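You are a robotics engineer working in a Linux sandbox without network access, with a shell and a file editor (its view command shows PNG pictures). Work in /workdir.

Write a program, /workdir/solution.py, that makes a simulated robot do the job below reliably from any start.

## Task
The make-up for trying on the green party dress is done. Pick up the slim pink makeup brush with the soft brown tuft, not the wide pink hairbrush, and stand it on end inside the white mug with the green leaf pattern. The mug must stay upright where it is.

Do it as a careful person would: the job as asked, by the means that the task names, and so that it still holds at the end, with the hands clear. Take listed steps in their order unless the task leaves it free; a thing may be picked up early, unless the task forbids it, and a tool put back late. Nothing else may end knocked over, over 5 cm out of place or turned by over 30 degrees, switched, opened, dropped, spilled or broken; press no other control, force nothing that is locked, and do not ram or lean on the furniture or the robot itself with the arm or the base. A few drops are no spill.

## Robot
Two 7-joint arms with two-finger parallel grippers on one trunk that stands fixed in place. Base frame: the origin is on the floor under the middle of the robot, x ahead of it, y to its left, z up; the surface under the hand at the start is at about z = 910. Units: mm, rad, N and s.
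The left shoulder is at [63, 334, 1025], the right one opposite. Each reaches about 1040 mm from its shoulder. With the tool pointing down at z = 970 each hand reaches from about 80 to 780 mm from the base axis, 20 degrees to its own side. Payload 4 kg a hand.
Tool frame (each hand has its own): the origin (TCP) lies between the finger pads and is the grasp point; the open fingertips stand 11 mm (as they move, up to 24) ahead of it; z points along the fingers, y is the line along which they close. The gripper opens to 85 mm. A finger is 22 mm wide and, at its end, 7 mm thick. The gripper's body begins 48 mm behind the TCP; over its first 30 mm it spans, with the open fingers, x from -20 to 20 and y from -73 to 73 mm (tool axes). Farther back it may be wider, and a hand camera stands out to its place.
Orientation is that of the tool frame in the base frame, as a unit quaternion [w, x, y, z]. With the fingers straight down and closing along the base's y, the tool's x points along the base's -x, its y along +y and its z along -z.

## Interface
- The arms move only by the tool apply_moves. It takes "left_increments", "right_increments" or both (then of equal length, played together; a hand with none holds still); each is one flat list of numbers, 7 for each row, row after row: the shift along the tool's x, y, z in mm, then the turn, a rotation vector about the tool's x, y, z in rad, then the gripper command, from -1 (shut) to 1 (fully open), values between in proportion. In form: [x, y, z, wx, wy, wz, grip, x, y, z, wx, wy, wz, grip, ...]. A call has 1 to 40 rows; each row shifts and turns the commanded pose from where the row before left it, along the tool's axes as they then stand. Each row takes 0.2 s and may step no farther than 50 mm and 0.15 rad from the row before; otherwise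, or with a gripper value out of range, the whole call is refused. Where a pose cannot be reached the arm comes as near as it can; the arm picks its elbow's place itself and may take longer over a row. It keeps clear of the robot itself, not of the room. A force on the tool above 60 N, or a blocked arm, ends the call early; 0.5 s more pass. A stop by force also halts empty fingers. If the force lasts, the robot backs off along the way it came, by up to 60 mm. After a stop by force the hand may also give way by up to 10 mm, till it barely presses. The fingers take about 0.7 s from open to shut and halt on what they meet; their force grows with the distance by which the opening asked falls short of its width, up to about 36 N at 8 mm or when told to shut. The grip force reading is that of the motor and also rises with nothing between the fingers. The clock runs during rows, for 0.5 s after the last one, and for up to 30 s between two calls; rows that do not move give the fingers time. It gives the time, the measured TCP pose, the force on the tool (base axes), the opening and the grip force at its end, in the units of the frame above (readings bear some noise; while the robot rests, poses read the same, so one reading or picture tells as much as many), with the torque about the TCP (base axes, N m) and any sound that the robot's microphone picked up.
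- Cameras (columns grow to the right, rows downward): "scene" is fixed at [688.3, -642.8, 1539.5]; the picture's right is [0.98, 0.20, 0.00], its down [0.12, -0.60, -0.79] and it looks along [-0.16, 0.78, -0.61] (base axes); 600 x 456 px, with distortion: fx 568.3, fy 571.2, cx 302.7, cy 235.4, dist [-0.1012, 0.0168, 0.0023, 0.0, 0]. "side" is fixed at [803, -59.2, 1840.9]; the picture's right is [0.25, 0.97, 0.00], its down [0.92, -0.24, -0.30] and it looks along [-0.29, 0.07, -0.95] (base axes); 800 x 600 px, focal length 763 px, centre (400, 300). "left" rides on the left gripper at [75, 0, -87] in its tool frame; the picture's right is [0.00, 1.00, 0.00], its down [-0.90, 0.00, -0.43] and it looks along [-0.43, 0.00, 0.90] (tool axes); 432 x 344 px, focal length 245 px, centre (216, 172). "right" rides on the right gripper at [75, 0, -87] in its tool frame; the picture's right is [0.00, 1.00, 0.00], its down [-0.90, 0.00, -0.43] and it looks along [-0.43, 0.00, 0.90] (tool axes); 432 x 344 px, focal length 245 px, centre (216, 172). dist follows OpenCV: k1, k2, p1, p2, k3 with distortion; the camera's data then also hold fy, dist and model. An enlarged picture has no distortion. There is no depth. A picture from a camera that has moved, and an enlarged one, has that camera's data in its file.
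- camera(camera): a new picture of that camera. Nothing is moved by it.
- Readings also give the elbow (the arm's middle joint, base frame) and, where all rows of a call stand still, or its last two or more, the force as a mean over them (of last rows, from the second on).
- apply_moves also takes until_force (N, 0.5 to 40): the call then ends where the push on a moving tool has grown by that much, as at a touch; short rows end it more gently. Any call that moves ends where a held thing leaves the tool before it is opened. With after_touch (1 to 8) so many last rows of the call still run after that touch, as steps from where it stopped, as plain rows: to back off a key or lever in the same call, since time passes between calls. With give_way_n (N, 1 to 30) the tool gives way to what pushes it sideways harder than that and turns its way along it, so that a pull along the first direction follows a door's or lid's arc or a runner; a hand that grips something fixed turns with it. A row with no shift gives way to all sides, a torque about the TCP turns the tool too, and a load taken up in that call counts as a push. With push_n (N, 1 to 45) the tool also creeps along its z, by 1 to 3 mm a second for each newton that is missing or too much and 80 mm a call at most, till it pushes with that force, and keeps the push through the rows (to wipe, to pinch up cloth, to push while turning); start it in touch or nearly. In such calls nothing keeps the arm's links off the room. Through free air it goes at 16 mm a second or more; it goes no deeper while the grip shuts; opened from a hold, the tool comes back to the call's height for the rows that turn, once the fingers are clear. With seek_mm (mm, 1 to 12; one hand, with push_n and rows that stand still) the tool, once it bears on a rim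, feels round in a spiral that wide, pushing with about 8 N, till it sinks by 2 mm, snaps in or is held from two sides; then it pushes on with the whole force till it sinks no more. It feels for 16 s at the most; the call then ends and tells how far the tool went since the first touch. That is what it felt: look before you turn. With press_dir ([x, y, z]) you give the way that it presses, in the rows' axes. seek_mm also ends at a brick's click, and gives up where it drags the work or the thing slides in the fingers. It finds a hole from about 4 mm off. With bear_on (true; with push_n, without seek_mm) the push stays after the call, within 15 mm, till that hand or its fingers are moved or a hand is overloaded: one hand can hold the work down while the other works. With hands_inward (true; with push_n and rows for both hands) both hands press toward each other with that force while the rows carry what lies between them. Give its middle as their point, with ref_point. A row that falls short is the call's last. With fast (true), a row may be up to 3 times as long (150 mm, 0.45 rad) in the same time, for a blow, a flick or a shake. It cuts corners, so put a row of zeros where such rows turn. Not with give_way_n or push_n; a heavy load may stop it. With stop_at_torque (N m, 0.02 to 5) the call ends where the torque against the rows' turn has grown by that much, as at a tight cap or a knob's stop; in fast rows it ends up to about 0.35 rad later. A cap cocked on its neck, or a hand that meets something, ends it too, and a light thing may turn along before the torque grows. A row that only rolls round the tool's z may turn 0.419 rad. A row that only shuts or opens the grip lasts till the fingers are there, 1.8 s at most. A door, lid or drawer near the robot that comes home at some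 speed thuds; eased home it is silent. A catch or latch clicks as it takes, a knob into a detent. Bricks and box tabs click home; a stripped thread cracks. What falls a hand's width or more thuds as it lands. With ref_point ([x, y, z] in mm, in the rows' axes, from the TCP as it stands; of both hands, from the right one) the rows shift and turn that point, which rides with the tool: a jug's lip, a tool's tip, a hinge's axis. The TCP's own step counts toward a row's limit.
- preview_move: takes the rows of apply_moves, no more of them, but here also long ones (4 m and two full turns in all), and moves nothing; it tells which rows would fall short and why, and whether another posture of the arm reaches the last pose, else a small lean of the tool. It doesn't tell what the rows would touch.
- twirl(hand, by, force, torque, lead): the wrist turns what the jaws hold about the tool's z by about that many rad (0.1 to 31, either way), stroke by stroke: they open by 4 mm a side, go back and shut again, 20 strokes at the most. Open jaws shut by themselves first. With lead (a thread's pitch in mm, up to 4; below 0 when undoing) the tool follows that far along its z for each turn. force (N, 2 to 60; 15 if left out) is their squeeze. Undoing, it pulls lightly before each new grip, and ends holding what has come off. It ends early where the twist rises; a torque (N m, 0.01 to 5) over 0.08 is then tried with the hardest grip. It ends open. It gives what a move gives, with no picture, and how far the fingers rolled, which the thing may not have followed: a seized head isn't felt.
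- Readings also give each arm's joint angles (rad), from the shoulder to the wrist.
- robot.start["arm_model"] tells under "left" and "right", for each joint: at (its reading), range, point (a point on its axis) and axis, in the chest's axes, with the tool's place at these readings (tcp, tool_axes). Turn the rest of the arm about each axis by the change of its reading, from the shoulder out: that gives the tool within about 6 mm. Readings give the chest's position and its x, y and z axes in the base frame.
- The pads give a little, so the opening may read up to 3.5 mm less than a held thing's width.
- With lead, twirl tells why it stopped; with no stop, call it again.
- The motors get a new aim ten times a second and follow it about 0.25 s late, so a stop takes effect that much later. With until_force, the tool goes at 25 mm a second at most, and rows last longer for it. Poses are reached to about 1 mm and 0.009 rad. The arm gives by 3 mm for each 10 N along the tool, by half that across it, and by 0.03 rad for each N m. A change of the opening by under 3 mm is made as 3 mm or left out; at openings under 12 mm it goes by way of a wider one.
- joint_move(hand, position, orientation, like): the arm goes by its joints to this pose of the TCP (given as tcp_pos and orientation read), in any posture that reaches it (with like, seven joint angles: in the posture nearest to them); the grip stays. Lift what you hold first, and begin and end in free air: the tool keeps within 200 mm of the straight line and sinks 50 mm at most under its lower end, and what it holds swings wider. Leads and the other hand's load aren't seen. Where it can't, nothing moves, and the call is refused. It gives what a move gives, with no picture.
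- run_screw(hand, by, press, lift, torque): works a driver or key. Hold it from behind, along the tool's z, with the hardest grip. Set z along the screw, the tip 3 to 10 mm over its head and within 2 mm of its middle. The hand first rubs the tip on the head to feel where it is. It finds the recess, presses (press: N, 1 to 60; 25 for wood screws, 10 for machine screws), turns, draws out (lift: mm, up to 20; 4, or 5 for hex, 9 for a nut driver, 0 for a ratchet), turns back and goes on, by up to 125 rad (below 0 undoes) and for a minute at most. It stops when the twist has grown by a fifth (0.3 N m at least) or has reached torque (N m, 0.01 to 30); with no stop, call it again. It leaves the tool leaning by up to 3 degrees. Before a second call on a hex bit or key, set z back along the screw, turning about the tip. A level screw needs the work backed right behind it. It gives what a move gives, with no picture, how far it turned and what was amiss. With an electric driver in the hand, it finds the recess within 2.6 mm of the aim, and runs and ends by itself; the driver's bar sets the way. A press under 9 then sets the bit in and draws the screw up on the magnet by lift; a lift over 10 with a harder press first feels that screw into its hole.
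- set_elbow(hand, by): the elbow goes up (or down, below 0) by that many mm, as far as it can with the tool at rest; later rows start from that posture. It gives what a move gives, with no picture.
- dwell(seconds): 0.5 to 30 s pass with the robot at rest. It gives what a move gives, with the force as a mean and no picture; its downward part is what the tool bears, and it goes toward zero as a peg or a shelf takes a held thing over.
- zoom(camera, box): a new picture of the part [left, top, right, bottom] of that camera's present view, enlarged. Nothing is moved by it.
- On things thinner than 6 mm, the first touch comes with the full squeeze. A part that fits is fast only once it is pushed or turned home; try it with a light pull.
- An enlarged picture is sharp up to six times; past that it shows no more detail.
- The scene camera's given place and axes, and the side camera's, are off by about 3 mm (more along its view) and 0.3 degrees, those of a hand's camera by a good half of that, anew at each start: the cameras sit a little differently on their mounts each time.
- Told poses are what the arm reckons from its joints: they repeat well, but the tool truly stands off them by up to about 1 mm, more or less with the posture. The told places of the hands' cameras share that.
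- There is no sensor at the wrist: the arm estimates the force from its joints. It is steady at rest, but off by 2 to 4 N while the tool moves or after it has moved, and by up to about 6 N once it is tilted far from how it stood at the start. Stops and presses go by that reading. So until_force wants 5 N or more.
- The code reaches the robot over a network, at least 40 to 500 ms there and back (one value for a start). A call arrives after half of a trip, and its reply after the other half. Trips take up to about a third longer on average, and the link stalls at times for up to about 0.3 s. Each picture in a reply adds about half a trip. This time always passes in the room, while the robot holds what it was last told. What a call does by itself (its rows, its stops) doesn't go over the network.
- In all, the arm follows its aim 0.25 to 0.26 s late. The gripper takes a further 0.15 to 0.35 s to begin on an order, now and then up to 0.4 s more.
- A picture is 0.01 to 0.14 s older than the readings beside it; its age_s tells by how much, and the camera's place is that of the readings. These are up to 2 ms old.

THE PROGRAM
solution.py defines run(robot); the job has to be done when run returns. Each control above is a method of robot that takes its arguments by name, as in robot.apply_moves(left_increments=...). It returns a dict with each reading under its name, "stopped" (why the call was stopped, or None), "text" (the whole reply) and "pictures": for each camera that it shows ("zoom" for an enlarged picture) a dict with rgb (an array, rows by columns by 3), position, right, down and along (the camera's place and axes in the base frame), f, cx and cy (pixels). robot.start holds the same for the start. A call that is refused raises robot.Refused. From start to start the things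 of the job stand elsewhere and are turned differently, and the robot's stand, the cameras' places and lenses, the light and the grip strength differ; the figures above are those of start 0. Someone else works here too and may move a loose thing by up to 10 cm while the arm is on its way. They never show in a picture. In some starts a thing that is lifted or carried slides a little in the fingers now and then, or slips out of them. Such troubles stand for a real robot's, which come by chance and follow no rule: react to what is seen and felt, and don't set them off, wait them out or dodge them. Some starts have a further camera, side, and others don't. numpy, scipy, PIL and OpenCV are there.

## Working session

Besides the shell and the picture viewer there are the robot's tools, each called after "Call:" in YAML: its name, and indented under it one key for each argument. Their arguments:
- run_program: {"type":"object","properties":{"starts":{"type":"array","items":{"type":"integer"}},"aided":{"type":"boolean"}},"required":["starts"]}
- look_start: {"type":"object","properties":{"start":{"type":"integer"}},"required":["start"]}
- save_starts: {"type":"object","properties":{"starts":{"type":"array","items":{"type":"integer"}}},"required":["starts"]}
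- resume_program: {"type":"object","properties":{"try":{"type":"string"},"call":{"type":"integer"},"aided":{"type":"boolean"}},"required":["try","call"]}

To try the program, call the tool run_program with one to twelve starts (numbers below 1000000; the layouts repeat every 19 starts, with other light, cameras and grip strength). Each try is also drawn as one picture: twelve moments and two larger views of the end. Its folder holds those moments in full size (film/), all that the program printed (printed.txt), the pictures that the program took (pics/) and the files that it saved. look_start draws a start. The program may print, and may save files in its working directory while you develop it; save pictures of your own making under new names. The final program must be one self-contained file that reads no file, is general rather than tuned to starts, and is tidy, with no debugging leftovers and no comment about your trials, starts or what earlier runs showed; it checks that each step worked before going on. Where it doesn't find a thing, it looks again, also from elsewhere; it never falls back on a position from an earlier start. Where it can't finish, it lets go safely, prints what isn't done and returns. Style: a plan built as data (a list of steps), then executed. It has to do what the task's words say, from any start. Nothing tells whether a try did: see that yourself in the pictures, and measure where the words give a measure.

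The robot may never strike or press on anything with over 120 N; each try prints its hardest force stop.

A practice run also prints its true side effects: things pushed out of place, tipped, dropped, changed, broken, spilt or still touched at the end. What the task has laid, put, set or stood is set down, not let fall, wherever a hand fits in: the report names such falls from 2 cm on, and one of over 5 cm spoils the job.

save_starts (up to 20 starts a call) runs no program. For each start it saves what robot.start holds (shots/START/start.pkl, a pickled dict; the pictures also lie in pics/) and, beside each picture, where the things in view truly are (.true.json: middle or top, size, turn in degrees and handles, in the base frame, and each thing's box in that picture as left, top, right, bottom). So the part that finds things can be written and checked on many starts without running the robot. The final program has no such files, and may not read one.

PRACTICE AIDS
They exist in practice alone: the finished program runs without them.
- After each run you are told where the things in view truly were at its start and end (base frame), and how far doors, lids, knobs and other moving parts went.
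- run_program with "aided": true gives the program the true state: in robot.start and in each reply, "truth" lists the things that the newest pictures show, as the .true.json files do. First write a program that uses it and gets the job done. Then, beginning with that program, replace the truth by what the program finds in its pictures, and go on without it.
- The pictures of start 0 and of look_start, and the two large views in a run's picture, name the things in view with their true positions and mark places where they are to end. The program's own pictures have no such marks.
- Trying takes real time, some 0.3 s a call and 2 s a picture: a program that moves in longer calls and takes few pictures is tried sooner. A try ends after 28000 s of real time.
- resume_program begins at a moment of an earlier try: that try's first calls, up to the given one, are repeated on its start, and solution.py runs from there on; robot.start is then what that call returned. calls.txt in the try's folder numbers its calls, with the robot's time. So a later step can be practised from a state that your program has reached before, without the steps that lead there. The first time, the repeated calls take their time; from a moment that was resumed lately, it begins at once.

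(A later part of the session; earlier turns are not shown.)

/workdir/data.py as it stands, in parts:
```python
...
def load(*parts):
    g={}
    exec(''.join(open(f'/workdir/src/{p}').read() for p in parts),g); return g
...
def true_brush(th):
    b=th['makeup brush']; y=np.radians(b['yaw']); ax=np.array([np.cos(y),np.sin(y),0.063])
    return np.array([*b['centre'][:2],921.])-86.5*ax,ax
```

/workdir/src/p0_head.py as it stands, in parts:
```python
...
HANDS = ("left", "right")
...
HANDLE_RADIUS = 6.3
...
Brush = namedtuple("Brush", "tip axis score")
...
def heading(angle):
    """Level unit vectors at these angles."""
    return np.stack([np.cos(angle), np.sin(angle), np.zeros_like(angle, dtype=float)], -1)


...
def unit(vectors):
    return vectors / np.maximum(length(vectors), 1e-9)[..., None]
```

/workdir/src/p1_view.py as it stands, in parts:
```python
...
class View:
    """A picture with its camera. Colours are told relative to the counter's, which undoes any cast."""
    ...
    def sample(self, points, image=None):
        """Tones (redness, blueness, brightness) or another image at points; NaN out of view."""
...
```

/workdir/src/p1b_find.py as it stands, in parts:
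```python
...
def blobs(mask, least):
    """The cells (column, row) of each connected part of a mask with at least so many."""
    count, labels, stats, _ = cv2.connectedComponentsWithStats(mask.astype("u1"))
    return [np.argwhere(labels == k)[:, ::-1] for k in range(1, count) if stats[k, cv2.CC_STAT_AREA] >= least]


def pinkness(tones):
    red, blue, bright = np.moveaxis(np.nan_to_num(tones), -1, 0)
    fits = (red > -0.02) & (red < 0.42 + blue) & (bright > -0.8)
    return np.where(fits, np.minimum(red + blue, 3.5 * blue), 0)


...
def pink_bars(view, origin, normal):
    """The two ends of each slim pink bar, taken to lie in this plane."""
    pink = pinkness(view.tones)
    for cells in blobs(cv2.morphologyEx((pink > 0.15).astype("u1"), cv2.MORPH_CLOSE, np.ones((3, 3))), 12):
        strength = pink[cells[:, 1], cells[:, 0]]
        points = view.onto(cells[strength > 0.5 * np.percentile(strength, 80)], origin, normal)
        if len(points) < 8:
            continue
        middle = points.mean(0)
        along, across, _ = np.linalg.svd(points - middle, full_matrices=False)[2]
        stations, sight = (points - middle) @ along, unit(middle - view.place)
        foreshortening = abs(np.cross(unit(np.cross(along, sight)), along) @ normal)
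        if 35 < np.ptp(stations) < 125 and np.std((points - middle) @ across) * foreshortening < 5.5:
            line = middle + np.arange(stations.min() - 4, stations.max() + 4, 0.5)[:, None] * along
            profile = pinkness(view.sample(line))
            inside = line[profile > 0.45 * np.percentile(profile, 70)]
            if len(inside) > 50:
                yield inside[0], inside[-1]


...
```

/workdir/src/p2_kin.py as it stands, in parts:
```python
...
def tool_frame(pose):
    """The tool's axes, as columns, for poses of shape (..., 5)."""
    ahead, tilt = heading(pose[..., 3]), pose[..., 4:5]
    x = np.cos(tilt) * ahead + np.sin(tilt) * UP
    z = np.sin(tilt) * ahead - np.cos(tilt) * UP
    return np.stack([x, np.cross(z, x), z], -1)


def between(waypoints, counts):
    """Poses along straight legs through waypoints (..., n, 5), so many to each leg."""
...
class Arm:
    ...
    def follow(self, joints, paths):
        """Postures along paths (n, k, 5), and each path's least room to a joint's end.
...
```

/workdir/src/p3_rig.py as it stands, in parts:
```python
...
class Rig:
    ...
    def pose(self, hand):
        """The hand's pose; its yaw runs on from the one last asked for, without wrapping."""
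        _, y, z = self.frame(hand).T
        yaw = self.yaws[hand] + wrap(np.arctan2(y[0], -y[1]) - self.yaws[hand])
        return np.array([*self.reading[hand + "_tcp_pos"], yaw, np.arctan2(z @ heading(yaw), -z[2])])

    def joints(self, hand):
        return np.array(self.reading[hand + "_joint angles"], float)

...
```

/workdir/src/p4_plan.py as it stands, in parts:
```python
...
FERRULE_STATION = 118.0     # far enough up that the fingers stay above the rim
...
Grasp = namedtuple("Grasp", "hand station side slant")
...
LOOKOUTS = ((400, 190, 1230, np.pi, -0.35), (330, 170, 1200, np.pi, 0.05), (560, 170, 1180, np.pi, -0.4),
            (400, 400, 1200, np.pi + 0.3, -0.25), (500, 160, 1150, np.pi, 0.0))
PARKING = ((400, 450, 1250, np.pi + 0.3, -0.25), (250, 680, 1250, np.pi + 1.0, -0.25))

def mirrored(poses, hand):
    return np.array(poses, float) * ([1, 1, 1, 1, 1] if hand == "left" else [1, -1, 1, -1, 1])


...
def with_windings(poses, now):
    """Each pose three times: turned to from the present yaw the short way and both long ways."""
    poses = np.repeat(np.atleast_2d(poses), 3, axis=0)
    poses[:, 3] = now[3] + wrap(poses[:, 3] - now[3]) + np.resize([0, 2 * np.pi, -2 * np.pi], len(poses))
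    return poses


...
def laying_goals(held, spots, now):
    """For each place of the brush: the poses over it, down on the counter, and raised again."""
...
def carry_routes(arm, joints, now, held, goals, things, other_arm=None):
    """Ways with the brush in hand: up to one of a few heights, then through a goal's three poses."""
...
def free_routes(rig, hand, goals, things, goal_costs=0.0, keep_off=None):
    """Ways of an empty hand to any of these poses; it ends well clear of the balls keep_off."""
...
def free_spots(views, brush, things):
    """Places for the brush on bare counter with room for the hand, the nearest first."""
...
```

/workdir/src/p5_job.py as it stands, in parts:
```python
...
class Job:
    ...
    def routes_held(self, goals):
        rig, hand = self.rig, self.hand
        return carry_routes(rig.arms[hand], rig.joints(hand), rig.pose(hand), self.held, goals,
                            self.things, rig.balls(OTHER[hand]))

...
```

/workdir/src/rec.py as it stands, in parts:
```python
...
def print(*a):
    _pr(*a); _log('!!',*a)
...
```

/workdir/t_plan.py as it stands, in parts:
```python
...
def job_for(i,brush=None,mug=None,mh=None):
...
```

```bash
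cd /workdir && cat sheet.py summ.py; cat runs/011_start28/dev.txt | cut -c1-260 | head -40; echo; cat runs/011_start35/dev.txt | cut -c1-260 | tail -40
```

```text
import sys,pickle,glob,cv2,numpy as np
d=sys.argv[1]; ims=[]
for n in sys.argv[2:]:
    f=glob.glob(f'{d}/{int(n):03d}_*.pkl')[0]; r=pickle.load(open(f,'rb'))
    for c,p in r['pictures'].items():
        im=cv2.resize(p['rgb'][...,::-1],(432,344),interpolation=cv2.INTER_AREA); cv2.putText(im,f'{n} {c}',(5,20),0,.6,(0,255,255),2); ims.append(im)
cols=min(4,len(ims))
while len(ims)%cols: ims.append(np.zeros_like(ims[0]))
cv2.imwrite('/workdir/v.png',np.vstack([np.hstack(ims[i:i+cols]) for i in range(0,len(ims),cols)]))
import sys,glob,re
for d in sorted(glob.glob(f'/workdir/runs/{int(sys.argv[1]):03d}_*'),key=lambda p:int(p.split('start')[1])):
    print('#####',d.split('/')[-1]); step=''
    for l in open(d+'/dev.txt'):
        l=l.rstrip()
        if l.startswith('=='): step=l[3:]
        elif l.startswith('!!'): print('  ',l)
        elif l.startswith('   -> ') and len(l)>20 and step in sys.argv[2:]: print('  ',step,re.sub(r'\s+',' ',l[13:])[:200])
        elif 'out of reach' in l or 'refused' in l or ('stop=stopped' in l and step!='lower'): print('    ',step,re.sub(r'q=\[.*?\] ','',l)[:220])
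!! mode park
== survey
   #1 t=1.6 joint right [399.4, -190.4, 1230.5] q=[0.57, -0.08, 0.03, 1.4, 0.18, 1.51, 2.62] stop=None
   #2 t=2.7 left n=2 [416.4, 349.0, 1170.1] w=85.1 F=[-0.3, 1.3, -0.9] q=[2.02, -0.53, 1.36, 1.38, 0.53, 1.84, 2.6] stop=None [] [([334.0, 219.0, 926.0], -5.0, 0, [910.0, 941.0])]
   #3 t=7.4 joint left [399.9, 190.1, 1230.2] q=[0.6, -0.08, 0.06, 1.4, 0.18, 1.52, 2.62] stop=None
   -> cpu 0.6 ferrule [360.  220.3 922.9] yaw -5.0 err along -3.6 side 3.6 true yaw -5.0 mug [425.6 -46.9] err [-2.4 -0.9] handle 55 others [([690.0, 58.0], 12, 3.0), ([690.0, 58.0], 0, 48.0), ([504.0, -268.0], 0, 150.0)]
== choose
   -> cpu 5.6
!! choose: no way to take the brush was found
== survey
   #10 t=16.4 joint right [400.0, -190.0, 1229.9] q=[0.57, -0.08, 0.03, 1.4, 0.18, 1.51, 2.62] stop=None
   #11 t=17.4 joint left [399.7, 190.1, 1230.3] q=[0.6, -0.08, 0.06, 1.4, 0.18, 1.52, 2.62] stop=None
   -> cpu 0.5 ferrule [360.  220.3 922.9] yaw -5.0 err along -3.6 side 3.6 true yaw -5.0 mug [426.6 -47.4] err [-1.4 -1.4] handle 55 others [([694.0, 58.0], 15, 3.0), ([694.0, 58.0], 0, 48.0), ([504.0, -268.0], 0, 150.0)]
== choose
   -> cpu 5.6
!! choose: no way to take the brush was found
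== survey
   #18 t=26.3 joint right [400.0, -190.0, 1229.9] q=[0.57, -0.08, 0.03, 1.4, 0.18, 1.51, 2.62] stop=None
   #19 t=27.2 joint left [399.7, 190.1, 1230.3] q=[0.6, -0.08, 0.06, 1.4, 0.18, 1.52, 2.62] stop=None
   -> cpu 0.5 ferrule [360.  220.3 922.9] yaw -5.0 err along -3.6 side 3.6 true yaw -5.0 mug [426.6 -47.5] err [-1.4 -1.5] handle 55 others [([694.0, 58.0], 15, 3.0), ([694.0, 58.0], 0, 48.0), ([504.0, -268.0], 0, 150.0)]
== choose
   -> cpu 6.1
!! choose: no way to take the brush was found
== survey
   #26 t=36.7 joint right [400.0, -190.0, 1229.9] q=[0.57, -0.08, 0.03, 1.4, 0.18, 1.51, 2.62] stop=None
   #27 t=37.6 joint left [399.7, 190.1, 1230.3] q=[0.6, -0.08, 0.06, 1.4, 0.18, 1.52, 2.62] stop=None
   -> cpu 0.6 ferrule [357.1 220.6 922.9] yaw -5.1 err along -6.6 side 3.6 true yaw -5.0 mug [426.6 -47.5] err [-1.4 -1.5] handle 55 others [([694.0, 58.0], 15, 3.0), ([694.0, 58.0], 0, 48.0), ([504.0, -268.0], 0, 150.0)]
== choose
   -> cpu 6.4
!! choose: no way to take the brush was found
!! Not done: the makeup brush doesn't stand in the leaf mug (choose: no way to take the brush was found).

!! mode giveup
== survey
   #1 t=1.6 joint left [399.8, 190.6, 1230.1] q=[0.43, -0.07, -0.09, 1.4, 0.16, 1.52, 2.64] stop=None
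   #2 t=2.9 right n=2 [433.8, -152.7, 1170.3] w=85.1 F=[-1.8, 0.3, -1.5] q=[0.03, 0.3, -0.62, 1.16, 0.18, 1.73, 2.54] stop=None [] [([362.0, -45.0, 926.0], -24.0, 0, [910.0, 941.0])]
   #3 t=5.6 joint right [400.1, -189.7, 1230.1] q=[0.54, -0.08, 0.0, 1.4, 0.18, 1.51, 2.62] stop=None
   -> cpu 0.6 ferrule [388.3 -59.4 922.9] yaw -23.6 err along 0.4 side -2.7 true yaw -24.0 mug [416.7  76.6] err [ 0.7 -0.4] handle 335 others [([690.0, 54.0], 12, 3.0), ([690.0, 54.0], 0, 48.0), ([508.0, -268.0], 0, 150.0)]
== choose
   #9 t=17.6 left n=23 [478.1, 268.3, 1114.0] w=85.1 F=[-0.6, -0.6, -0.8] q=[-0.3, 0.17, 0.3, 2.02, -1.17, 1.38, 2.16] stop=None [] [([362.0, -45.0, 926.0], -24.0, 0, [910.0, 941.0])]
   -> cpu 3.2 Grasp(hand='right', station=118.0, side=1, slant=0.33) shift=False costs 0.23 1.77 lift 1060 stage [ 4.09630e+02  7.70300e+01  1.17564e+03 -3.20000e+00 -1.06000e+00]
== approach
   #11 t=20.1 right n=3 [399.9, -190.2, 1230.2] w=44.0 F=[0.3, 0.2, 1.2] q=[0.53, -0.08, 0.0, 1.4, 0.18, 1.51, 2.62] stop=None [] [([362.0, -45.0, 926.0], -24.0, 0, [910.0, 941.0])]
   #12 t=22.4 right n=7 [395.1, -62.1, 1098.9] w=44.0 F=[1.0, -1.8, 0.7] q=[0.58, 0.32, -0.05, 1.31, -0.07, 1.57, 2.1] stop=None [] [([362.0, -45.0, 926.0], -24.0, 0, [910.0, 941.0])]
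   -> cpu 0.1 ferrule [389.1 -55.6 922.9] yaw -23.9 err along -0.4 side 1.3 true yaw -24.0
== take
   #16 t=26.3 right n=6 [395.8, -58.6, 972.5] w=44.0 F=[1.0, 0.8, 0.6] q=[0.46, 0.5, -0.06, 1.5, -0.24, 1.35, 2.29] stop=None [] [([362.0, -45.0, 926.0], -24.0, 0, [910.0, 941.0])]
   #19 t=28.6 right n=1 [396.3, -58.7, 972.0] w=44.0 F=[-1.5, -0.2, 1.1] q=[0.45, 0.5, -0.06, 1.5, -0.24, 1.36, 2.3] stop=None [] [([362.0, -45.0, 926.0], -24.0, 0, [910.0, 941.0])]
   #20 t=30.9 right n=7 [395.9, -58.3, 940.1] w=44.0 F=[0.5, 0.1, 0.4] q=[0.45, 0.53, -0.06, 1.56, -0.24, 1.26, 2.3] stop=None [] [([362.0, -45.0, 926.0], -24.0, 0, [910.0, 941.0])]
   #22 t=33.7 right n=3 [396.2, -58.2, 940.1] w=21.6 F=[1.1, 1.0, 1.6] q=[0.45, 0.53, -0.06, 1.56, -0.24, 1.26, 2.3] stop=None [] [([362.0, -44.0, 926.0], -23.0, 2, [910.0, 942.0])]
   -> cpu 0.1 ferrule [389.  -55.7 922.9] yaw -24.1 err along 0.0 side 0.4 true yaw -23.0 held [108.4  -0.   63.5] -67.3 tip [284.2  -7.2 914.8]
== lift
   #23 t=35.1 right n=3 [395.8, -58.6, 975.6] w=21.6 F=[0.2, -1.5, 0.7] q=[0.47, 0.49, -0.04, 1.5, -0.25, 1.36, 2.29] stop=None [] [([362.0, -44.0, 961.0], -23.0, 2, [945.0, 977.0])]
   -> cpu 0.0
== carry
   #26 t=40.9 right n=19 [410.4, 78.5, 1175.4] w=21.6 F=[-0.8, -0.2, -0.2] q=[1.37, 0.32, -0.02, 1.57, 1.12, 1.31, 1.34] stop=None [] [([418.0, 77.0, 1137.0], 3.0, 80, [1048.0, 1225.0])]
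   -> cpu 0.1
!! aim: injected
   #27 t=48.0 right n=34 [411.1, 78.2, 1041.3] w=21.6 F=[0.0, -1.0, 0.8] q=[1.37, 0.48, -0.01, 1.8, 1.25, 1.16, 0.96] stop=stopped in row 19 (right hand): the force on the tool changed by as much as was asked; the commanded pose now lies on the row's line, as 
   #28 t=50.1 right n=3 [411.0, 78.2, 1041.3] w=44.0 F=[0.0, -0.6, 0.0] q=[1.37, 0.48, -0.01, 1.81, 1.25, 1.16, 0.96] stop=None [] [([424.0, 77.0, 999.0], 3.0, 65, [914.0, 1085.0])]
   #29 t=51.6 right n=3 [314.8, 84.2, 1094.9] w=44.0 F=[1.0, 1.8, -0.3] q=[1.53, 0.4, -0.1, 1.73, 1.12, 1.41, 1.02] stop=None [] [([424.0, 77.0, 999.0], 3.0, 65, [914.0, 1085.0])]
   #30 t=53.5 right n=3 [315.2, 83.0, 1094.8] w=85.1 F=[3.1, 1.1, -0.5] q=[1.53, 0.4, -0.1, 1.73, 1.12, 1.41, 1.01] stop=None [] [([424.0, 77.0, 999.0], 3.0, 65, [914.0, 1085.0])]
!! Not done: the makeup brush doesn't stand in the leaf mug (aim: injected).
```

```bash
cd /workdir && python3 sheet.py runs/011_start27 17 40 63 66 80 81 82 83
```

```text
(no output)
```

View /workdir/v.png

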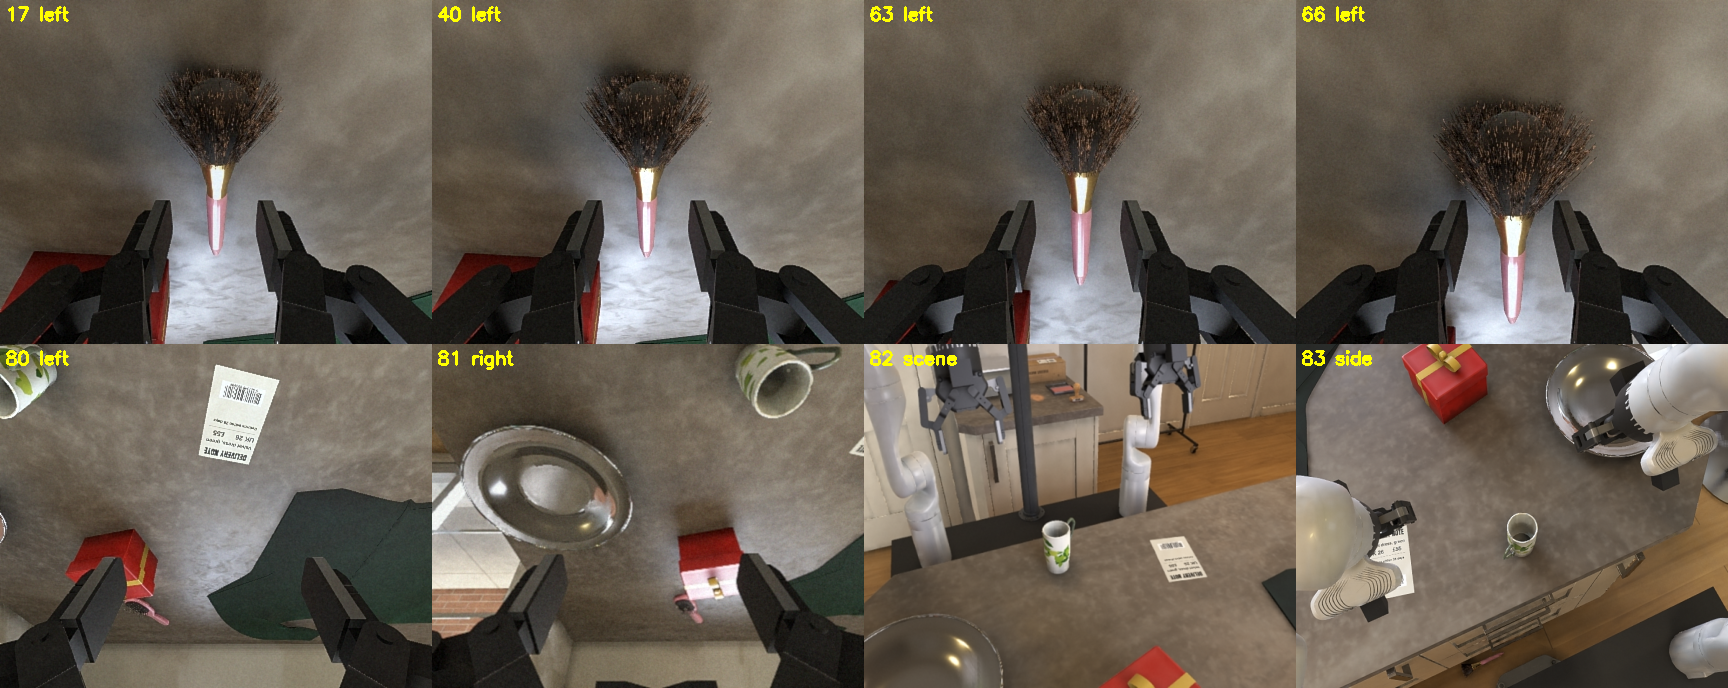

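```bash
cd /workdir && cat data.py t_plan.py t_find.py | head -150; ls runs | wc -l; ls runs/*/*_camera.pkl | wc -l
```

```text
import pickle,json,glob,numpy as np,os
def load(*parts):
    g={}
    exec(''.join(open(f'/workdir/src/{p}').read() for p in parts),g); return g
def start(i):
    s=pickle.load(open(f'/workdir/shots/{i}/start.pkl','rb')); th={}
    for f in glob.glob(f'/workdir/shots/{i}/pics/*.true.json')+glob.glob(f'/workdir/shots/{i%19}/pics/*.true.json'):
        for t in json.load(open(f))['things']: th.setdefault(t['name'],t)
    d=np.array(th['wide steel dish']['centre']) if 'wide steel dish' in th else None
    th.setdefault('gift box',dict(centre=list(d+[190,330,28]),yaw=-165))
    return s,th
def true_brush(th):
    b=th['makeup brush']; y=np.radians(b['yaw']); ax=np.array([np.cos(y),np.sin(y),0.063])
    return np.array([*b['centre'][:2],921.])-86.5*ax,ax
from data import *
import time,sys
g=load('p0_head.py','p1_view.py','p1b_find.py','p2_kin.py','p3_rig.py','p4_plan.py','p5_job.py');globals().update(g)
class Fake:
    class Refused(Exception): pass
    def __init__(s,st): s.start=st
def job_for(i,brush=None,mug=None,mh=None):
    s,th=start(i); tip,ax=true_brush(th); j=Job(Fake(s))
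    j.brush=brush or Brush(tip,unit(ax),1); j.mug=np.array(th['leaf mug']['top'][:2]) if mug is None else mug; j.mug_handle=np.radians(th['leaf mug']['yaw']) if mh is None else mh
    c=np.array(th['gift box']['centre'][:2])
    j.others=[Prism(c,np.radians(15),(70,70),3,BOX_TOP),Prism(c,0,(0,0),48,BOW_TOP),Prism(np.array(th['wide steel dish']['centre'][:2]),0,(0,0),150,DISH_TOP)]
    j.hand_views=j.first_views
    for h,sg in(('left',1),('right',-1)):
        p=with_windings(np.array(LOOKOUTS[0])*[1,sg,1,sg,1],j.rig.pose(h))[0]
        q,_=j.rig.arms[h].follow(np.array(ELBOW_UP),np.array([[p]*3]))
        j.rig.reading=dict(j.rig.reading); j.rig.reading[h+'_joint angles']=q[0,-1]; j.rig.reading[h+'_tcp_pos']=p[:3]; j.rig.reading[h+'_orientation']=np.roll(Rotation.from_matrix(tool_frame(p)).as_quat(),1)
    return j,th
def plan(j):
    for shift in(False,True):
        ch=j.shifting_choices() if shift else j.standing_choices()
        for (c,gr,pk,ca,_),w in j.with_watchers(ch):
            return f'shift={shift} n={len(ch)} {tuple(gr)} cost {c:.2f} pick {pk.cost:.2f} carry {ca.cost:.2f} lift {ca.waypoints[0][2]:.0f} turn {np.degrees(ca.waypoints[1][3]-ca.waypoints[0][3]):.0f} watch n={len(w)} {w[0].cost:.2f} {w[0].waypoints[-1].round(1).tolist()}'
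    return 'NONE'
if __name__=='__main__':
  for i in range(19):
    j,th=job_for(i); t=time.time(); print(i,plan(j),f'{time.time()-t:.1f}s')
from data import *
import time,sys,warnings
globals().update(load('p0_head.py','p1_view.py','p1b_find.py'))
B=[];M=[]
for i in range(60):
    s,th=start(i); tip,ax=true_brush(th); mug=np.array(th['leaf mug']['top'][:2]); out=f'{i:2d} '
    V={c:View(p) for c,p in s['pictures'].items()}; t=time.time()
    for c,v in V.items():
        b=lying_brush(v)
        if b:
            e=(b.tip+116*b.axis)-(tip+116*ax); a=np.degrees(np.arcsin(np.cross(ax,b.axis)[2])); B.append((c,e@ax,e@np.cross(UP,ax),a,b.score))
            out+=f'{b.score:.1f}/{length(e):<3.0f} '
        else: out+='-       '
    out+='| '; ms=[]
    for c,v in V.items():
        m=leaf_mug(v)
        if m: out+=f'{m[1]:.2f}/{length(m[0]-mug):<3.0f} '; ms.append(m)
        else: out+='-        '
    m=max(ms,key=lambda m:m[1])[0] if ms else mug
    h=mug_handle(V.values(),m); out+='| h '+('None' if h is None else f"{np.degrees(wrap(h-np.radians(th['leaf mug']['yaw']))):4.0f}")
    g=gift_box(V.values()); out+=' | box '+(f"{length(g[0].centre-th['gift box']['centre'][:2]):3.0f} {np.degrees(g[0].yaw):3.0f} {g[0].rounding:2.0f}" if g else 'none')
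    d=steel_dish(V.values()); out+=' | dish '+(f"{length(d[0].centre-th['wide steel dish']['centre'][:2]):3.0f}" if d else 'none')
    print(out,f'{time.time()-t:.1f}s' if i==0 else '')
for c in('left','right','side','scene'):
    a=np.array([b[1:] for b in B if b[0]==c]);print(c,np.median(a,0).round(1),a.std(0).round(1))
32
1231
```

```bash
cd /workdir && cp src/p1b_find.py /tmp/p1b_old.py && cat > t_glare.py <<'E'
from data import *
import sys
def mod(path):
    g={}
    exec(open('src/p0_head.py').read()+open('src/p1_view.py').read()+open(path).read(),g); return g
O,N=mod('/tmp/p1b_old.py'),mod('src/p1b_find.py')
stats={}
for f in sorted(glob.glob('runs/*/*_camera.pkl')):
    r=pickle.load(open(f,'rb')); (c,p),=r['pictures'].items()
    b=[t for t in r['truth'] or [] if t['name']=='makeup brush']
    if not b or abs(b[0]['centre'][2]-926)>1.5 or b[0]['tilt']>5: continue
    tip,ax=true_brush({'makeup brush':b[0]}); out=[]
    rd=r['reading']; kind=c if c not in('left','right') else 'hand'
    if kind=='hand':
        P=np.array(rd[c+'_tcp_pos']); d=np.hypot(*(P-(tip+118*ax))[:2]); w=rd[c+'_gripper_width']
        if 40<w<48 and d<25 and 955<P[2]<990: kind='close'
        elif 40<w<48 and d<15 and P[2]<=955: kind='down'
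        elif 40<w<48 and d<90: kind='over'
    for k,g in enumerate((O,N)):
        v=g['View'](p); t=g['Brush'](tip+np.array([2,-2,0]),ax/np.linalg.norm(ax),1)
        if kind=='down': e=g['handle_share'](v,t); stats.setdefault((kind,k),[]).append((e,0,0)); continue
        x=g['beside_fingers'](v,t) if kind=='close' else g['lying_brush'](v)
        if x is None: stats.setdefault((kind,k),[]).append((np.nan,)*3)
        else:
            e=x.tip+116*x.axis-tip-116*ax; stats.setdefault((kind,k),[]).append((e@ax,e@np.cross([0,0,1],ax),np.degrees(np.cross(ax,x.axis)[2])))
        if kind in('close','over') and x is None: print('miss',kind,k,f)
        if x is not None and np.linalg.norm(e)>15: print('far',kind,k,f,e.round())
for k,a in sorted(stats.items()):
    a=np.array(a); print(k,len(a),'found',np.isfinite(a[:,0]).sum(),np.nanmean(a,0).round(1),np.nanstd(a,0).round(1),'min',np.nanmin(a,0).round(1),'max',np.nanmax(a,0).round(1))
E
python3 - <<'E'
p='/workdir/src/p1b_find.py'; s=open(p).read()
s=s.replace('''    """The two ends of each slim pink bar, taken to lie in this plane."""
    pink = pinkness(view.tones)
    for cells in blobs(cv2.morphologyEx((pink > 0.15).astype("u1"), cv2.MORPH_CLOSE, np.ones((3, 3))), 12):
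''','''    """The two ends of each slim pink bar, taken to lie in this plane. Streaks of glare are filled in."""
    pink = pinkness(view.tones)
    size = max(int(view.focal[0] * HANDLE_RADIUS / abs((origin - view.place) @ normal)) | 1, 3)
    closed = cv2.morphologyEx(pink, cv2.MORPH_CLOSE, np.ones((size, size)))
    pink = np.where(view.tones[..., 2] > 0.3, closed, pink)
    for cells in blobs(cv2.morphologyEx((pink > 0.15).astype("u1"), cv2.MORPH_CLOSE, np.ones((3, 3))), 12):
''')
s=s.replace("profile = pinkness(view.sample(line))","profile = np.nan_to_num(view.sample(line, pink))")
open(p,'w').write(s)
E
python3 t_glare.py
```

```text
miss over 0 runs/008_start6/021_camera.pkl
miss over 1 runs/008_start6/021_camera.pkl
miss close 0 runs/009_start2/018_camera.pkl
miss over 0 runs/009_start5/045_camera.pkl
miss over 1 runs/009_start5/045_camera.pkl
miss close 0 runs/011_start27/017_camera.pkl
miss close 0 runs/011_start27/040_camera.pkl
('close', 0) 34 found 31 [ 0.4  0.8 -0.4] [1.8 1.3 0.4] min [-2.9 -1.7 -1.2] max [2.6 4.5 0.6]
('close', 1) 34 found 34 [ 0.2  0.7 -0.4] [1.8 1.4 0.4] min [-2.9 -1.9 -1.3] max [2.6 3.1 0.6]
('down', 0) 27 found 27 [1. 0. 0.] [0.1 0.  0. ] min [0.7 0.  0. ] max [1. 0. 0.]
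('down', 1) 27 found 27 [1. 0. 0.] [0.1 0.  0. ] min [0.7 0.  0. ] max [1. 0. 0.]
('hand', 0) 320 found 120 [-1.5  0.  -0.2] [3.1 3.4 1.2] min [-14.3 -11.4  -4.2] max [5.6 8.3 3.1]
('hand', 1) 320 found 120 [-1.4  0.1 -0.3] [3.  3.4 1.2] min [-14.2 -11.1  -4.3] max [5.9 8.3 3.4]
('over', 0) 99 found 97 [-0.7  0.1 -0.3] [1.3 1.4 0.5] min [-4.7 -4.4 -1.5] max [1.8 3.1 1.1]
('over', 1) 99 found 97 [-0.6  0.1 -0.3] [1.2 1.4 0.5] min [-3.1 -4.5 -1.5] max [2.3 3.3 0.9]
('scene', 0) 72 found 67 [-1.9  1.1  0. ] [3.8 2.2 0.6] min [-13.5  -4.4  -1.6] max [7.  6.3 1.7]
('scene', 1) 72 found 67 [-2.1  1.1  0. ] [3.8 2.2 0.6] min [-13.5  -4.4  -1.7] max [6.5 6.3 1.7]
('side', 0) 65 found 64 [-3.1 -1.6 -0.3] [2.9 3.1 0.7] min [-9.1 -6.6 -2.1] max [2.5 7.8 3.6]
('side', 1) 65 found 64 [-3.1 -1.5 -0.3] [2.8 3.1 0.6] min [-9.1 -6.6 -1.9] max [2.5 7.8 2.1]
```

```bash
cd /workdir && python3 - <<'E'
import pickle,cv2,numpy as np
ims=[]
for f in ('runs/008_start6/021_camera.pkl','runs/009_start5/045_camera.pkl','runs/009_start2/018_camera.pkl'):
    r=pickle.load(open(f,'rb')); (c,p),=r['pictures'].items(); ims.append(p['rgb'][...,::-1]); print(c,p['rgb'].shape,r['reading'][c+'_tcp_pos'],[t for t in r['truth'] if t['name']=='makeup brush'][0]['centre'])
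cv2.imwrite('v.png',np.hstack(ims))
E
grep -n -B3 -A6 "#20 \|#22 " runs/008_start6/dev.txt | cut -c1-220 | head -40; grep -n -B3 -A6 "#44 \|#46 " runs/009_start5/dev.txt | cut -c1-220 | head -40
```

```text
left (344, 432, 3) [557.1, 111.1, 972.8] [505.0, 133.0, 926.0]
left (344, 432, 3) [339.4, -36.0, 938.7] [394.0, -37.0, 926.0]
left (344, 432, 3) [487.4, 109.0, 972.3] [522.0, 120.0, 926.0]
15-   -> cpu 0.1 ferrule [565.1 107.8 922.9] yaw 158.4 err along -94.6 side 2.3 true yaw 159.0
16-!! take: the brush isn't where it was
17-== survey
18:   #22 t=23.3 left n=3 [557.0, 111.3, 972.6] w=44.4 F=[2.5, -1.0, -0.6] q=[0.68, 0.34, 0.33, 1.85, -0.22, 0.48, 0.15] stop=None [] [([505.0, 133.0, 926.0], 159.0, 0, [910.0, 941.0])]
19-   #23 t=24.3 left n=2 [556.4, 110.8, 1033.0] w=44.4 F=[-0.1, -1.7, -0.8] q=[0.71, 0.26, 0.37, 1.74, -0.15, 0.66, 0.09] stop=None [] [([505.0, 133.0, 926.0], 159.0, 0, [910.0, 941.0])]
20-   #24 t=26.1 left n=3 [556.5, 110.7, 1033.0] w=85.1 F=[0.1, -1.7, -0.5] q=[0.71, 0.26, 0.37, 1.74, -0.15, 0.66, 0.09] stop=None [] [([505.0, 133.0, 926.0], 159.0, 0, [910.0, 941.0])]
21-   #27 t=28.6 joint right [400.1, -190.3, 1230.1] q=[0.51, -0.08, -0.01, 1.4, 0.17, 1.51, 2.63] stop=None
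22-   #28 t=30.1 left n=4 [556.1, 109.9, 1169.4] w=85.1 F=[0.6, 0.1, 0.3] q=[0.77, 0.19, 0.43, 1.38, -0.09, 1.08, 0.03] stop=None [] [([505.0, 133.0, 926.0], 159.0, 0, [910.0, 941.0])]
23-   #29 t=38.3 joint left [399.5, 190.3, 1230.4] q=[0.57, -0.08, 0.03, 1.4, 0.18, 1.52, 2.62] stop=None
24-   -> cpu 0.7 ferrule [481.9 137.8 922.9] yaw 157.6 err along -6.2 side 4.5 true yaw 159.0 mug [386.7 -16.4] err [ 1.7 -2.4] handle 240 others [([790.0, 10.0], 15, 3.0), ([790.0, 10.0], 0, 48.0), ([608.0, -320.0], 0, 
33-== take
34-   #40 t=55.6 left n=6 [339.1, -34.7, 971.8] w=43.9 F=[-2.4, 1.6, 0.6] q=[1.05, 0.32, -0.17, 1.85, 0.61, 0.9, 1.6] stop=None [] [([394.0, -37.0, 926.0], -2.0, 0, [910.0, 941.0])]
35-   #43 t=57.5 left n=1 [338.9, -36.6, 972.5] w=43.9 F=[-2.1, 1.2, 0.3] q=[1.06, 0.32, -0.17, 1.84, 0.61, 0.9, 1.59] stop=None [] [([394.0, -37.0, 926.0], -2.0, 0, [910.0, 941.0])]
36:   #44 t=59.4 left n=7 [339.4, -36.0, 938.7] w=43.9 F=[-0.4, 0.8, 1.1] q=[1.08, 0.37, -0.15, 1.9, 0.68, 0.81, 1.49] stop=None [] [([394.0, -37.0, 926.0], -2.0, 0, [910.0, 941.0])]
37:   #46 t=61.4 left n=3 [339.5, -36.1, 939.1] w=12.9 F=[-0.4, 0.7, 1.1] q=[1.08, 0.37, -0.15, 1.9, 0.68, 0.81, 1.49] stop=None [] [([394.0, -38.0, 926.0], -1.0, 0, [910.0, 941.0])]
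38-   -> cpu 0.1 ferrule [423.4 -38.1 922.9] yaw -1.7 err along -0.0 side 0.8 true yaw -1.0 held [38.9  0.   7.3] -112.2 tip [307.8 -35.4 915.4]
39-== lift
40-   #47 t=62.8 left n=3 [340.0, -36.0, 974.4] w=12.9 F=[-1.9, -0.1, -0.8] q=[1.05, 0.32, -0.18, 1.83, 0.61, 0.91, 1.59] stop=None [] [([394.0, -38.0, 961.0], -1.0, 1, [945.0, 977.0])]
41-   -> cpu 0.0
42-== lay down
43-   #49 t=66.6 left n=15 [439.4, 91.9, 963.7] w=12.9 F=[-1.6, 1.6, -0.1] q=[0.9, 0.42, 0.04, 1.72, 0.5, 1.09, 1.26] stop=None [] [([478.0, 130.0, 950.0], 45.0, 0, [935.0, 966.0])]
```

View /workdir/v.png

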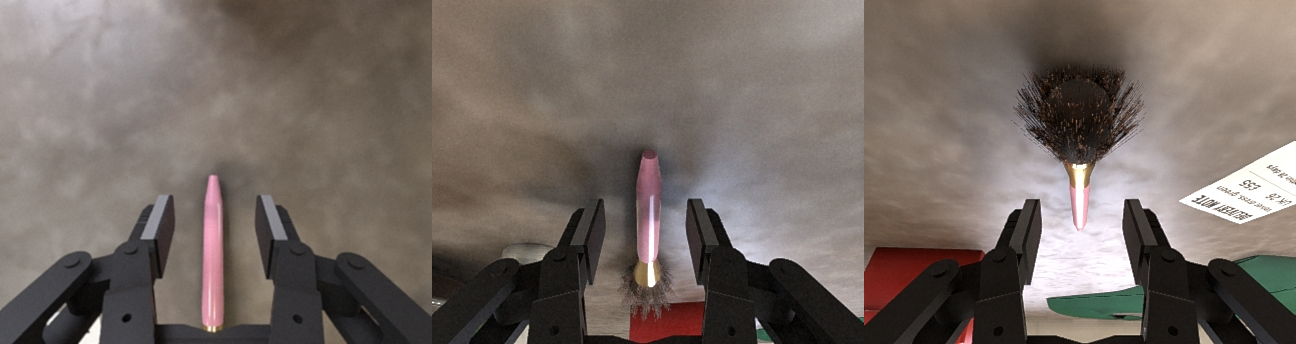

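```bash
cd /workdir && cat > t_park.py <<'E'
from t_plan import *
j,th=job_for(28%19)
for h in HANDS:
    arm=j.rig.arms[h]; now=j.rig.pose(h); print(h,now.round(2),j.rig.joints(h).round(2), arm.low.round(2),arm.high.round(2))
    for P in PARKING+LOOKOUTS+((400,380,1280,np.pi+.3,-.25),(430,480,1250,np.pi,-.25),(430,560,1250,np.pi+.6,-.25),(350,650,1200,np.pi+.8,-.25),(480,600,1200,np.pi+.5,-.25),(350,720,1200,np.pi+.9,0)):
        g=with_windings(mirrored(P,h),now)[:1]
        path=between(np.stack([now,g[0]])[None],(12,))
        q,room=arm.follow(j.rig.joints(h),path)
        r=free_routes(j.rig,h,mirrored(P,h),j.things)
        print('  ',np.round(P,2),room.round(2),q[0,-1].round(2),len(r),r and round(r[0].cost,2))
E
python3 t_park.py
```

```text
left [ 4.00e+02  1.90e+02  1.23e+03 -3.14e+00 -3.50e-01] [ 0.52 -0.08 -0.01  1.4   0.17  1.51  2.63] [-3.05 -2.2  -3.05  0.03 -3.05 -2.04 -3.05] [3.05 2.2  3.05 2.53 3.05 2.04 3.05]
   [ 4.00e+02  4.50e+02  1.25e+03  3.44e+00 -2.50e-01] [-1.] [ 0.32 -0.06  0.63  1.28  0.03  1.66  3.05] 0 []
   [ 2.50e+02  6.80e+02  1.25e+03  4.14e+00 -2.50e-01] [-1.] [ 0.84 -0.12  1.78  1.2   0.13  1.66  3.05] 0 []
   [ 4.00e+02  1.90e+02  1.23e+03  3.14e+00 -3.50e-01] [0.43] [ 0.55 -0.08  0.02  1.4   0.18  1.51  2.62] 1 0.01
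   [3.30e+02 1.70e+02 1.20e+03 3.14e+00 5.00e-02] [0.22] [ 0.52  0.05  0.02  1.32 -0.03  1.82  2.63] 1 0.5
   [ 5.60e+02  1.70e+02  1.18e+03  3.14e+00 -4.00e-01] [0.31] [0.42 0.24 0.03 1.23 0.15 1.3  2.74] 1 0.3
   [ 4.00e+02  4.00e+02  1.20e+03  3.44e+00 -2.50e-01] [0.11] [ 0.35 -0.12  0.45  1.5   0.1   1.51  2.95] 1 1.32
   [ 500.    160.   1150.      3.14    0.  ] [0.28] [ 0.37  0.39  0.    1.03 -0.    1.72  2.78] 1 0.44
   [ 4.00e+02  3.80e+02  1.28e+03  3.44e+00 -2.50e-01] [0.12] [ 0.33 -0.05  0.4   1.18  0.08  1.77  2.94] 1 1.25
   [ 4.30e+02  4.80e+02  1.25e+03  3.14e+00 -2.50e-01] [-1.] [ 0.21  0.08  0.78  1.17 -0.19  1.7   3.05] 0 []
   [ 4.30e+02  5.60e+02  1.25e+03  3.74e+00 -2.50e-01] [-1.] [-0.09  0.16  0.61  1.08 -0.11  1.68  3.05] 0 []
   [ 3.50e+02  6.50e+02  1.20e+03  3.94e+00 -2.50e-01] [-1.] [-0.06  0.13  0.94  1.3  -0.15  1.51  3.05] 0 []
   [ 4.80e+02  6.00e+02  1.20e+03  3.64e+00 -2.50e-01] [-1.] [-0.43  0.28  0.25  1.07 -0.11  1.55  3.05] 0 []
   [ 350.    720.   1200.      4.04    0.  ] [-1.] [-0.84  0.47  0.22  0.75 -0.11  1.93  3.05] 0 []
right [ 4.00e+02 -1.90e+02  1.23e+03 -3.14e+00 -3.50e-01] [ 0.52 -0.08 -0.01  1.4   0.17  1.51  2.63] [-3.05 -2.2  -3.05  0.03 -3.05 -2.04 -3.05] [3.05 2.2  3.05 2.53 3.05 2.04 3.05]
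   [ 4.00e+02  4.50e+02  1.25e+03  3.44e+00 -2.50e-01] [-1.] [ 0.32 -0.06  0.62  1.28  0.03  1.66  3.05] 0 []
   [ 2.50e+02  6.80e+02  1.25e+03  4.14e+00 -2.50e-01] [-1.] [ 0.84 -0.13  1.77  1.2   0.14  1.67  3.05] 0 []
   [ 4.00e+02  1.90e+02  1.23e+03  3.14e+00 -3.50e-01] [0.43] [ 0.55 -0.08  0.02  1.4   0.18  1.51  2.62] 1 0.01
   [3.30e+02 1.70e+02 1.20e+03 3.14e+00 5.00e-02] [0.22] [ 0.52  0.05  0.01  1.32 -0.03  1.82  2.63] 1 0.5
   [ 5.60e+02  1.70e+02  1.18e+03  3.14e+00 -4.00e-01] [0.31] [0.42 0.24 0.03 1.23 0.15 1.3  2.74] 1 0.3
   [ 4.00e+02  4.00e+02  1.20e+03  3.44e+00 -2.50e-01] [0.1] [ 0.35 -0.12  0.45  1.49  0.1   1.51  2.95] 1 1.32
   [ 500.    160.   1150.      3.14    0.  ] [0.28] [ 0.37  0.39  0.    1.03 -0.    1.72  2.78] 1 0.44
   [ 4.00e+02  3.80e+02  1.28e+03  3.44e+00 -2.50e-01] [0.12] [ 0.33 -0.05  0.4   1.18  0.08  1.77  2.94] 1 1.25
   [ 4.30e+02  4.80e+02  1.25e+03  3.14e+00 -2.50e-01] [-1.] [ 0.2   0.08  0.77  1.17 -0.19  1.7   3.05] 0 []
   [ 4.30e+02  5.60e+02  1.25e+03  3.74e+00 -2.50e-01] [-1.] [-0.09  0.16  0.61  1.08 -0.11  1.68  3.05] 0 []
   [ 3.50e+02  6.50e+02  1.20e+03  3.94e+00 -2.50e-01] [-1.] [-0.07  0.13  0.94  1.3  -0.15  1.51  3.05] 0 []
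   [ 4.80e+02  6.00e+02  1.20e+03  3.64e+00 -2.50e-01] [-1.] [-0.43  0.28  0.24  1.07 -0.1   1.55  3.05] 0 []
   [ 350.    720.   1200.      4.04    0.  ] [-1.] [-0.84  0.47  0.22  0.75 -0.11  1.93  3.05] 0 []
```

```bash
cd /workdir && python3 - <<'E'
p='/workdir/src/p4_plan.py'; s=open(p).read()
s=s.replace('''(400, 400, 1200, np.pi + 0.3, -0.25), (500''','''(400, 400, 1200, np.pi + 0.7, -0.25), (500''')
s=s.replace('''PARKING = ((400, 450, 1250, np.pi + 0.3, -0.25), (250, 680, 1250, np.pi + 1.0, -0.25))''',
'''PARKING = [(x, y, 1200, yaw, 0.0) for x, y in ((400, 520), (280, 700)) for yaw in np.arange(0, 6.28, np.pi / 4)]''')
open(p,'w').write(s)
E
cat > t_park.py <<'E'
from t_plan import *
j,th=job_for(28%19)
for h in HANDS:
    for P in PARKING+list(LOOKOUTS):
        r=free_routes(j.rig,h,mirrored(P,h),j.things)
        print('  ',h,np.round(P,2).tolist(),len(r),r and (round(r[0].cost,2),r[0].postures[-1].round(2).tolist()))
E
python3 t_park.py | head -21
cat > t_lay.py <<'E'
from t_plan import *
import re
def state(d,calls,pic):
    r=pickle.load(open(f'{d}/{pic:03d}_camera.pkl','rb'))['reading']; return r
d='runs/011_start35'
print(sorted(os.listdir(d)))
j,th=job_for(35%19)
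j.hand_views=[View(list(pickle.load(open(f'{d}/{n:03d}_camera.pkl','rb'))['pictures'].values())[0]) for n in (4,5)]
r=dict(pickle.load(open(f'{d}/024_camera.pkl','rb'))['reading'])
p=np.array([410.4,78.5,1175.4,-3.2,-1.06]); r['right_tcp_pos']=p[:3]; r['right_joint angles']=[1.37,0.32,-0.02,1.57,1.12,1.31,1.34]; r['right_orientation']=np.roll(Rotation.from_matrix(tool_frame(p)).as_quat(),1)
j.rig.reading=r; j.grasp=Grasp('right',118,1,.33); a=np.radians(-67.3); j.held=Brush(np.array([108.4,0,63.5]),np.array([np.sin(a),0,-np.cos(a)]),1)
now=j.rig.pose('right'); print(now)
level=unit(np.sign(j.held.axis[0])*heading(now[3]))
spots=free_spots(j.hand_views,Brush(now[:3]-FERRULE_STATION*level,level,1.),j.things); print(len(spots))
for s in spots[:12]: print((s.tip+118*s.axis).round(),np.degrees(np.arctan2(s.axis[1],s.axis[0])).round())
G=laying_goals(j.held,spots[:60],now)
print(len(j.routes_held(G)),len(carry_routes(j.rig.arms['right'],j.rig.joints('right'),now,j.held,G,j.things)))
E
python3 t_lay.py
```

```text
   left [400.0, 520.0, 1200.0, 0.0, 0.0] 1 (np.float64(0.84), [-0.08, 0.21, 0.6, 1.16, -0.12, 1.81, 0.64])
   left [400.0, 520.0, 1200.0, 0.79, 0.0] 1 (np.float64(1.2), [-0.03, 0.22, 0.67, 1.16, -0.14, 1.81, -0.13])
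   left [400.0, 520.0, 1200.0, 1.57, 0.0] 1 (np.float64(1.53), [0.03, 0.22, 0.76, 1.16, -0.16, 1.82, -0.89])
   left [400.0, 520.0, 1200.0, 2.36, 0.0] 1 (np.float64(1.81), [0.1, 0.24, 0.86, 1.16, -0.18, 1.82, -1.65])
   left [400.0, 520.0, 1200.0, 3.14, 0.0] 0 []
   left [400.0, 520.0, 1200.0, 3.93, 0.0] 1 (np.float64(1.77), [-0.08, 0.21, 0.6, 1.16, -0.12, 1.81, 2.99])
   left [400.0, 520.0, 1200.0, 4.71, 0.0] 1 (np.float64(0.64), [-0.1, 0.21, 0.57, 1.15, -0.12, 1.81, 2.2])
   left [400.0, 520.0, 1200.0, 5.5, 0.0] 1 (np.float64(0.71), [-0.1, 0.21, 0.57, 1.15, -0.11, 1.81, 1.42])
   left [280.0, 700.0, 1200.0, 0.0, 0.0] 1 (np.float64(1.16), [-0.53, 0.36, 0.88, 1.02, -0.29, 1.88, 1.28])
   left [280.0, 700.0, 1200.0, 0.79, 0.0] 1 (np.float64(1.24), [-0.52, 0.36, 0.9, 1.02, -0.3, 1.88, 0.5])
   left [280.0, 700.0, 1200.0, 1.57, 0.0] 1 (np.float64(1.47), [-0.49, 0.38, 0.96, 1.02, -0.32, 1.88, -0.26])
   left [280.0, 700.0, 1200.0, 2.36, 0.0] 1 (np.float64(1.78), [-0.46, 0.39, 1.04, 1.02, -0.36, 1.89, -1.02])
   left [280.0, 700.0, 1200.0, 3.14, 0.0] 1 (np.float64(2.06), [-0.42, 0.41, 1.12, 1.02, -0.39, 1.91, -1.77])
   left [280.0, 700.0, 1200.0, 3.93, 0.0] 0 []
   left [280.0, 700.0, 1200.0, 4.71, 0.0] 1 (np.float64(1.19), [-0.48, 0.38, 0.98, 1.02, -0.33, 1.89, 2.89])
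   left [280.0, 700.0, 1200.0, 5.5, 0.0] 1 (np.float64(1.13), [-0.51, 0.37, 0.91, 1.02, -0.3, 1.88, 2.08])
   left [400.0, 190.0, 1230.0, 3.14, -0.35] 1 (np.float64(0.01), [0.55, -0.08, 0.02, 1.4, 0.18, 1.51, 2.62])
   left [330.0, 170.0, 1200.0, 3.14, 0.05] 1 (np.float64(0.5), [0.52, 0.05, 0.02, 1.32, -0.03, 1.82, 2.63])
   left [560.0, 170.0, 1180.0, 3.14, -0.4] 1 (np.float64(0.3), [0.42, 0.24, 0.04, 1.23, 0.14, 1.3, 2.74])
   left [400.0, 400.0, 1200.0, 3.84, -0.25] 1 (np.float64(0.07), [0.28, -0.08, 0.32, 1.47, 0.18, 1.55, 2.5])
   left [500.0, 160.0, 1150.0, 3.14, 0.0] 1 (np.float64(0.44), [0.37, 0.39, 0.01, 1.03, -0.01, 1.72, 2.78])
['000_start.pkl', '004_camera.pkl', '005_camera.pkl', '006_camera.pkl', '007_camera.pkl', '013_camera.pkl', '014_camera.pkl', '015_camera.pkl', '017_camera.pkl', '018_camera.pkl', '021_camera.pkl', '024_camera.pkl', 'calls.txt', 'dev.txt', 'film', 'film.png', 'pics', 'printed.txt', 'solution.py']
[ 4.10400000e+02  7.85000000e+01  1.17540000e+03  3.08318531e+00
 -1.06000000e+00]
76
[490. 300. 923.] -106.0
[524. 300. 923.] -72.0
[524. 300. 923.] -106.0
[524. 340. 923.] 65.0
[524. 380. 923.] -38.0
[524. 260. 923.] -106.0
[490. 260. 923.] -106.0
[524. 260. 923.] -72.0
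[558. 340. 923.] -38.0
[592. 300. 923.] -3.0
[524. 340. 923.] 100.0
[592. 340. 923.] -3.0
0 0
```

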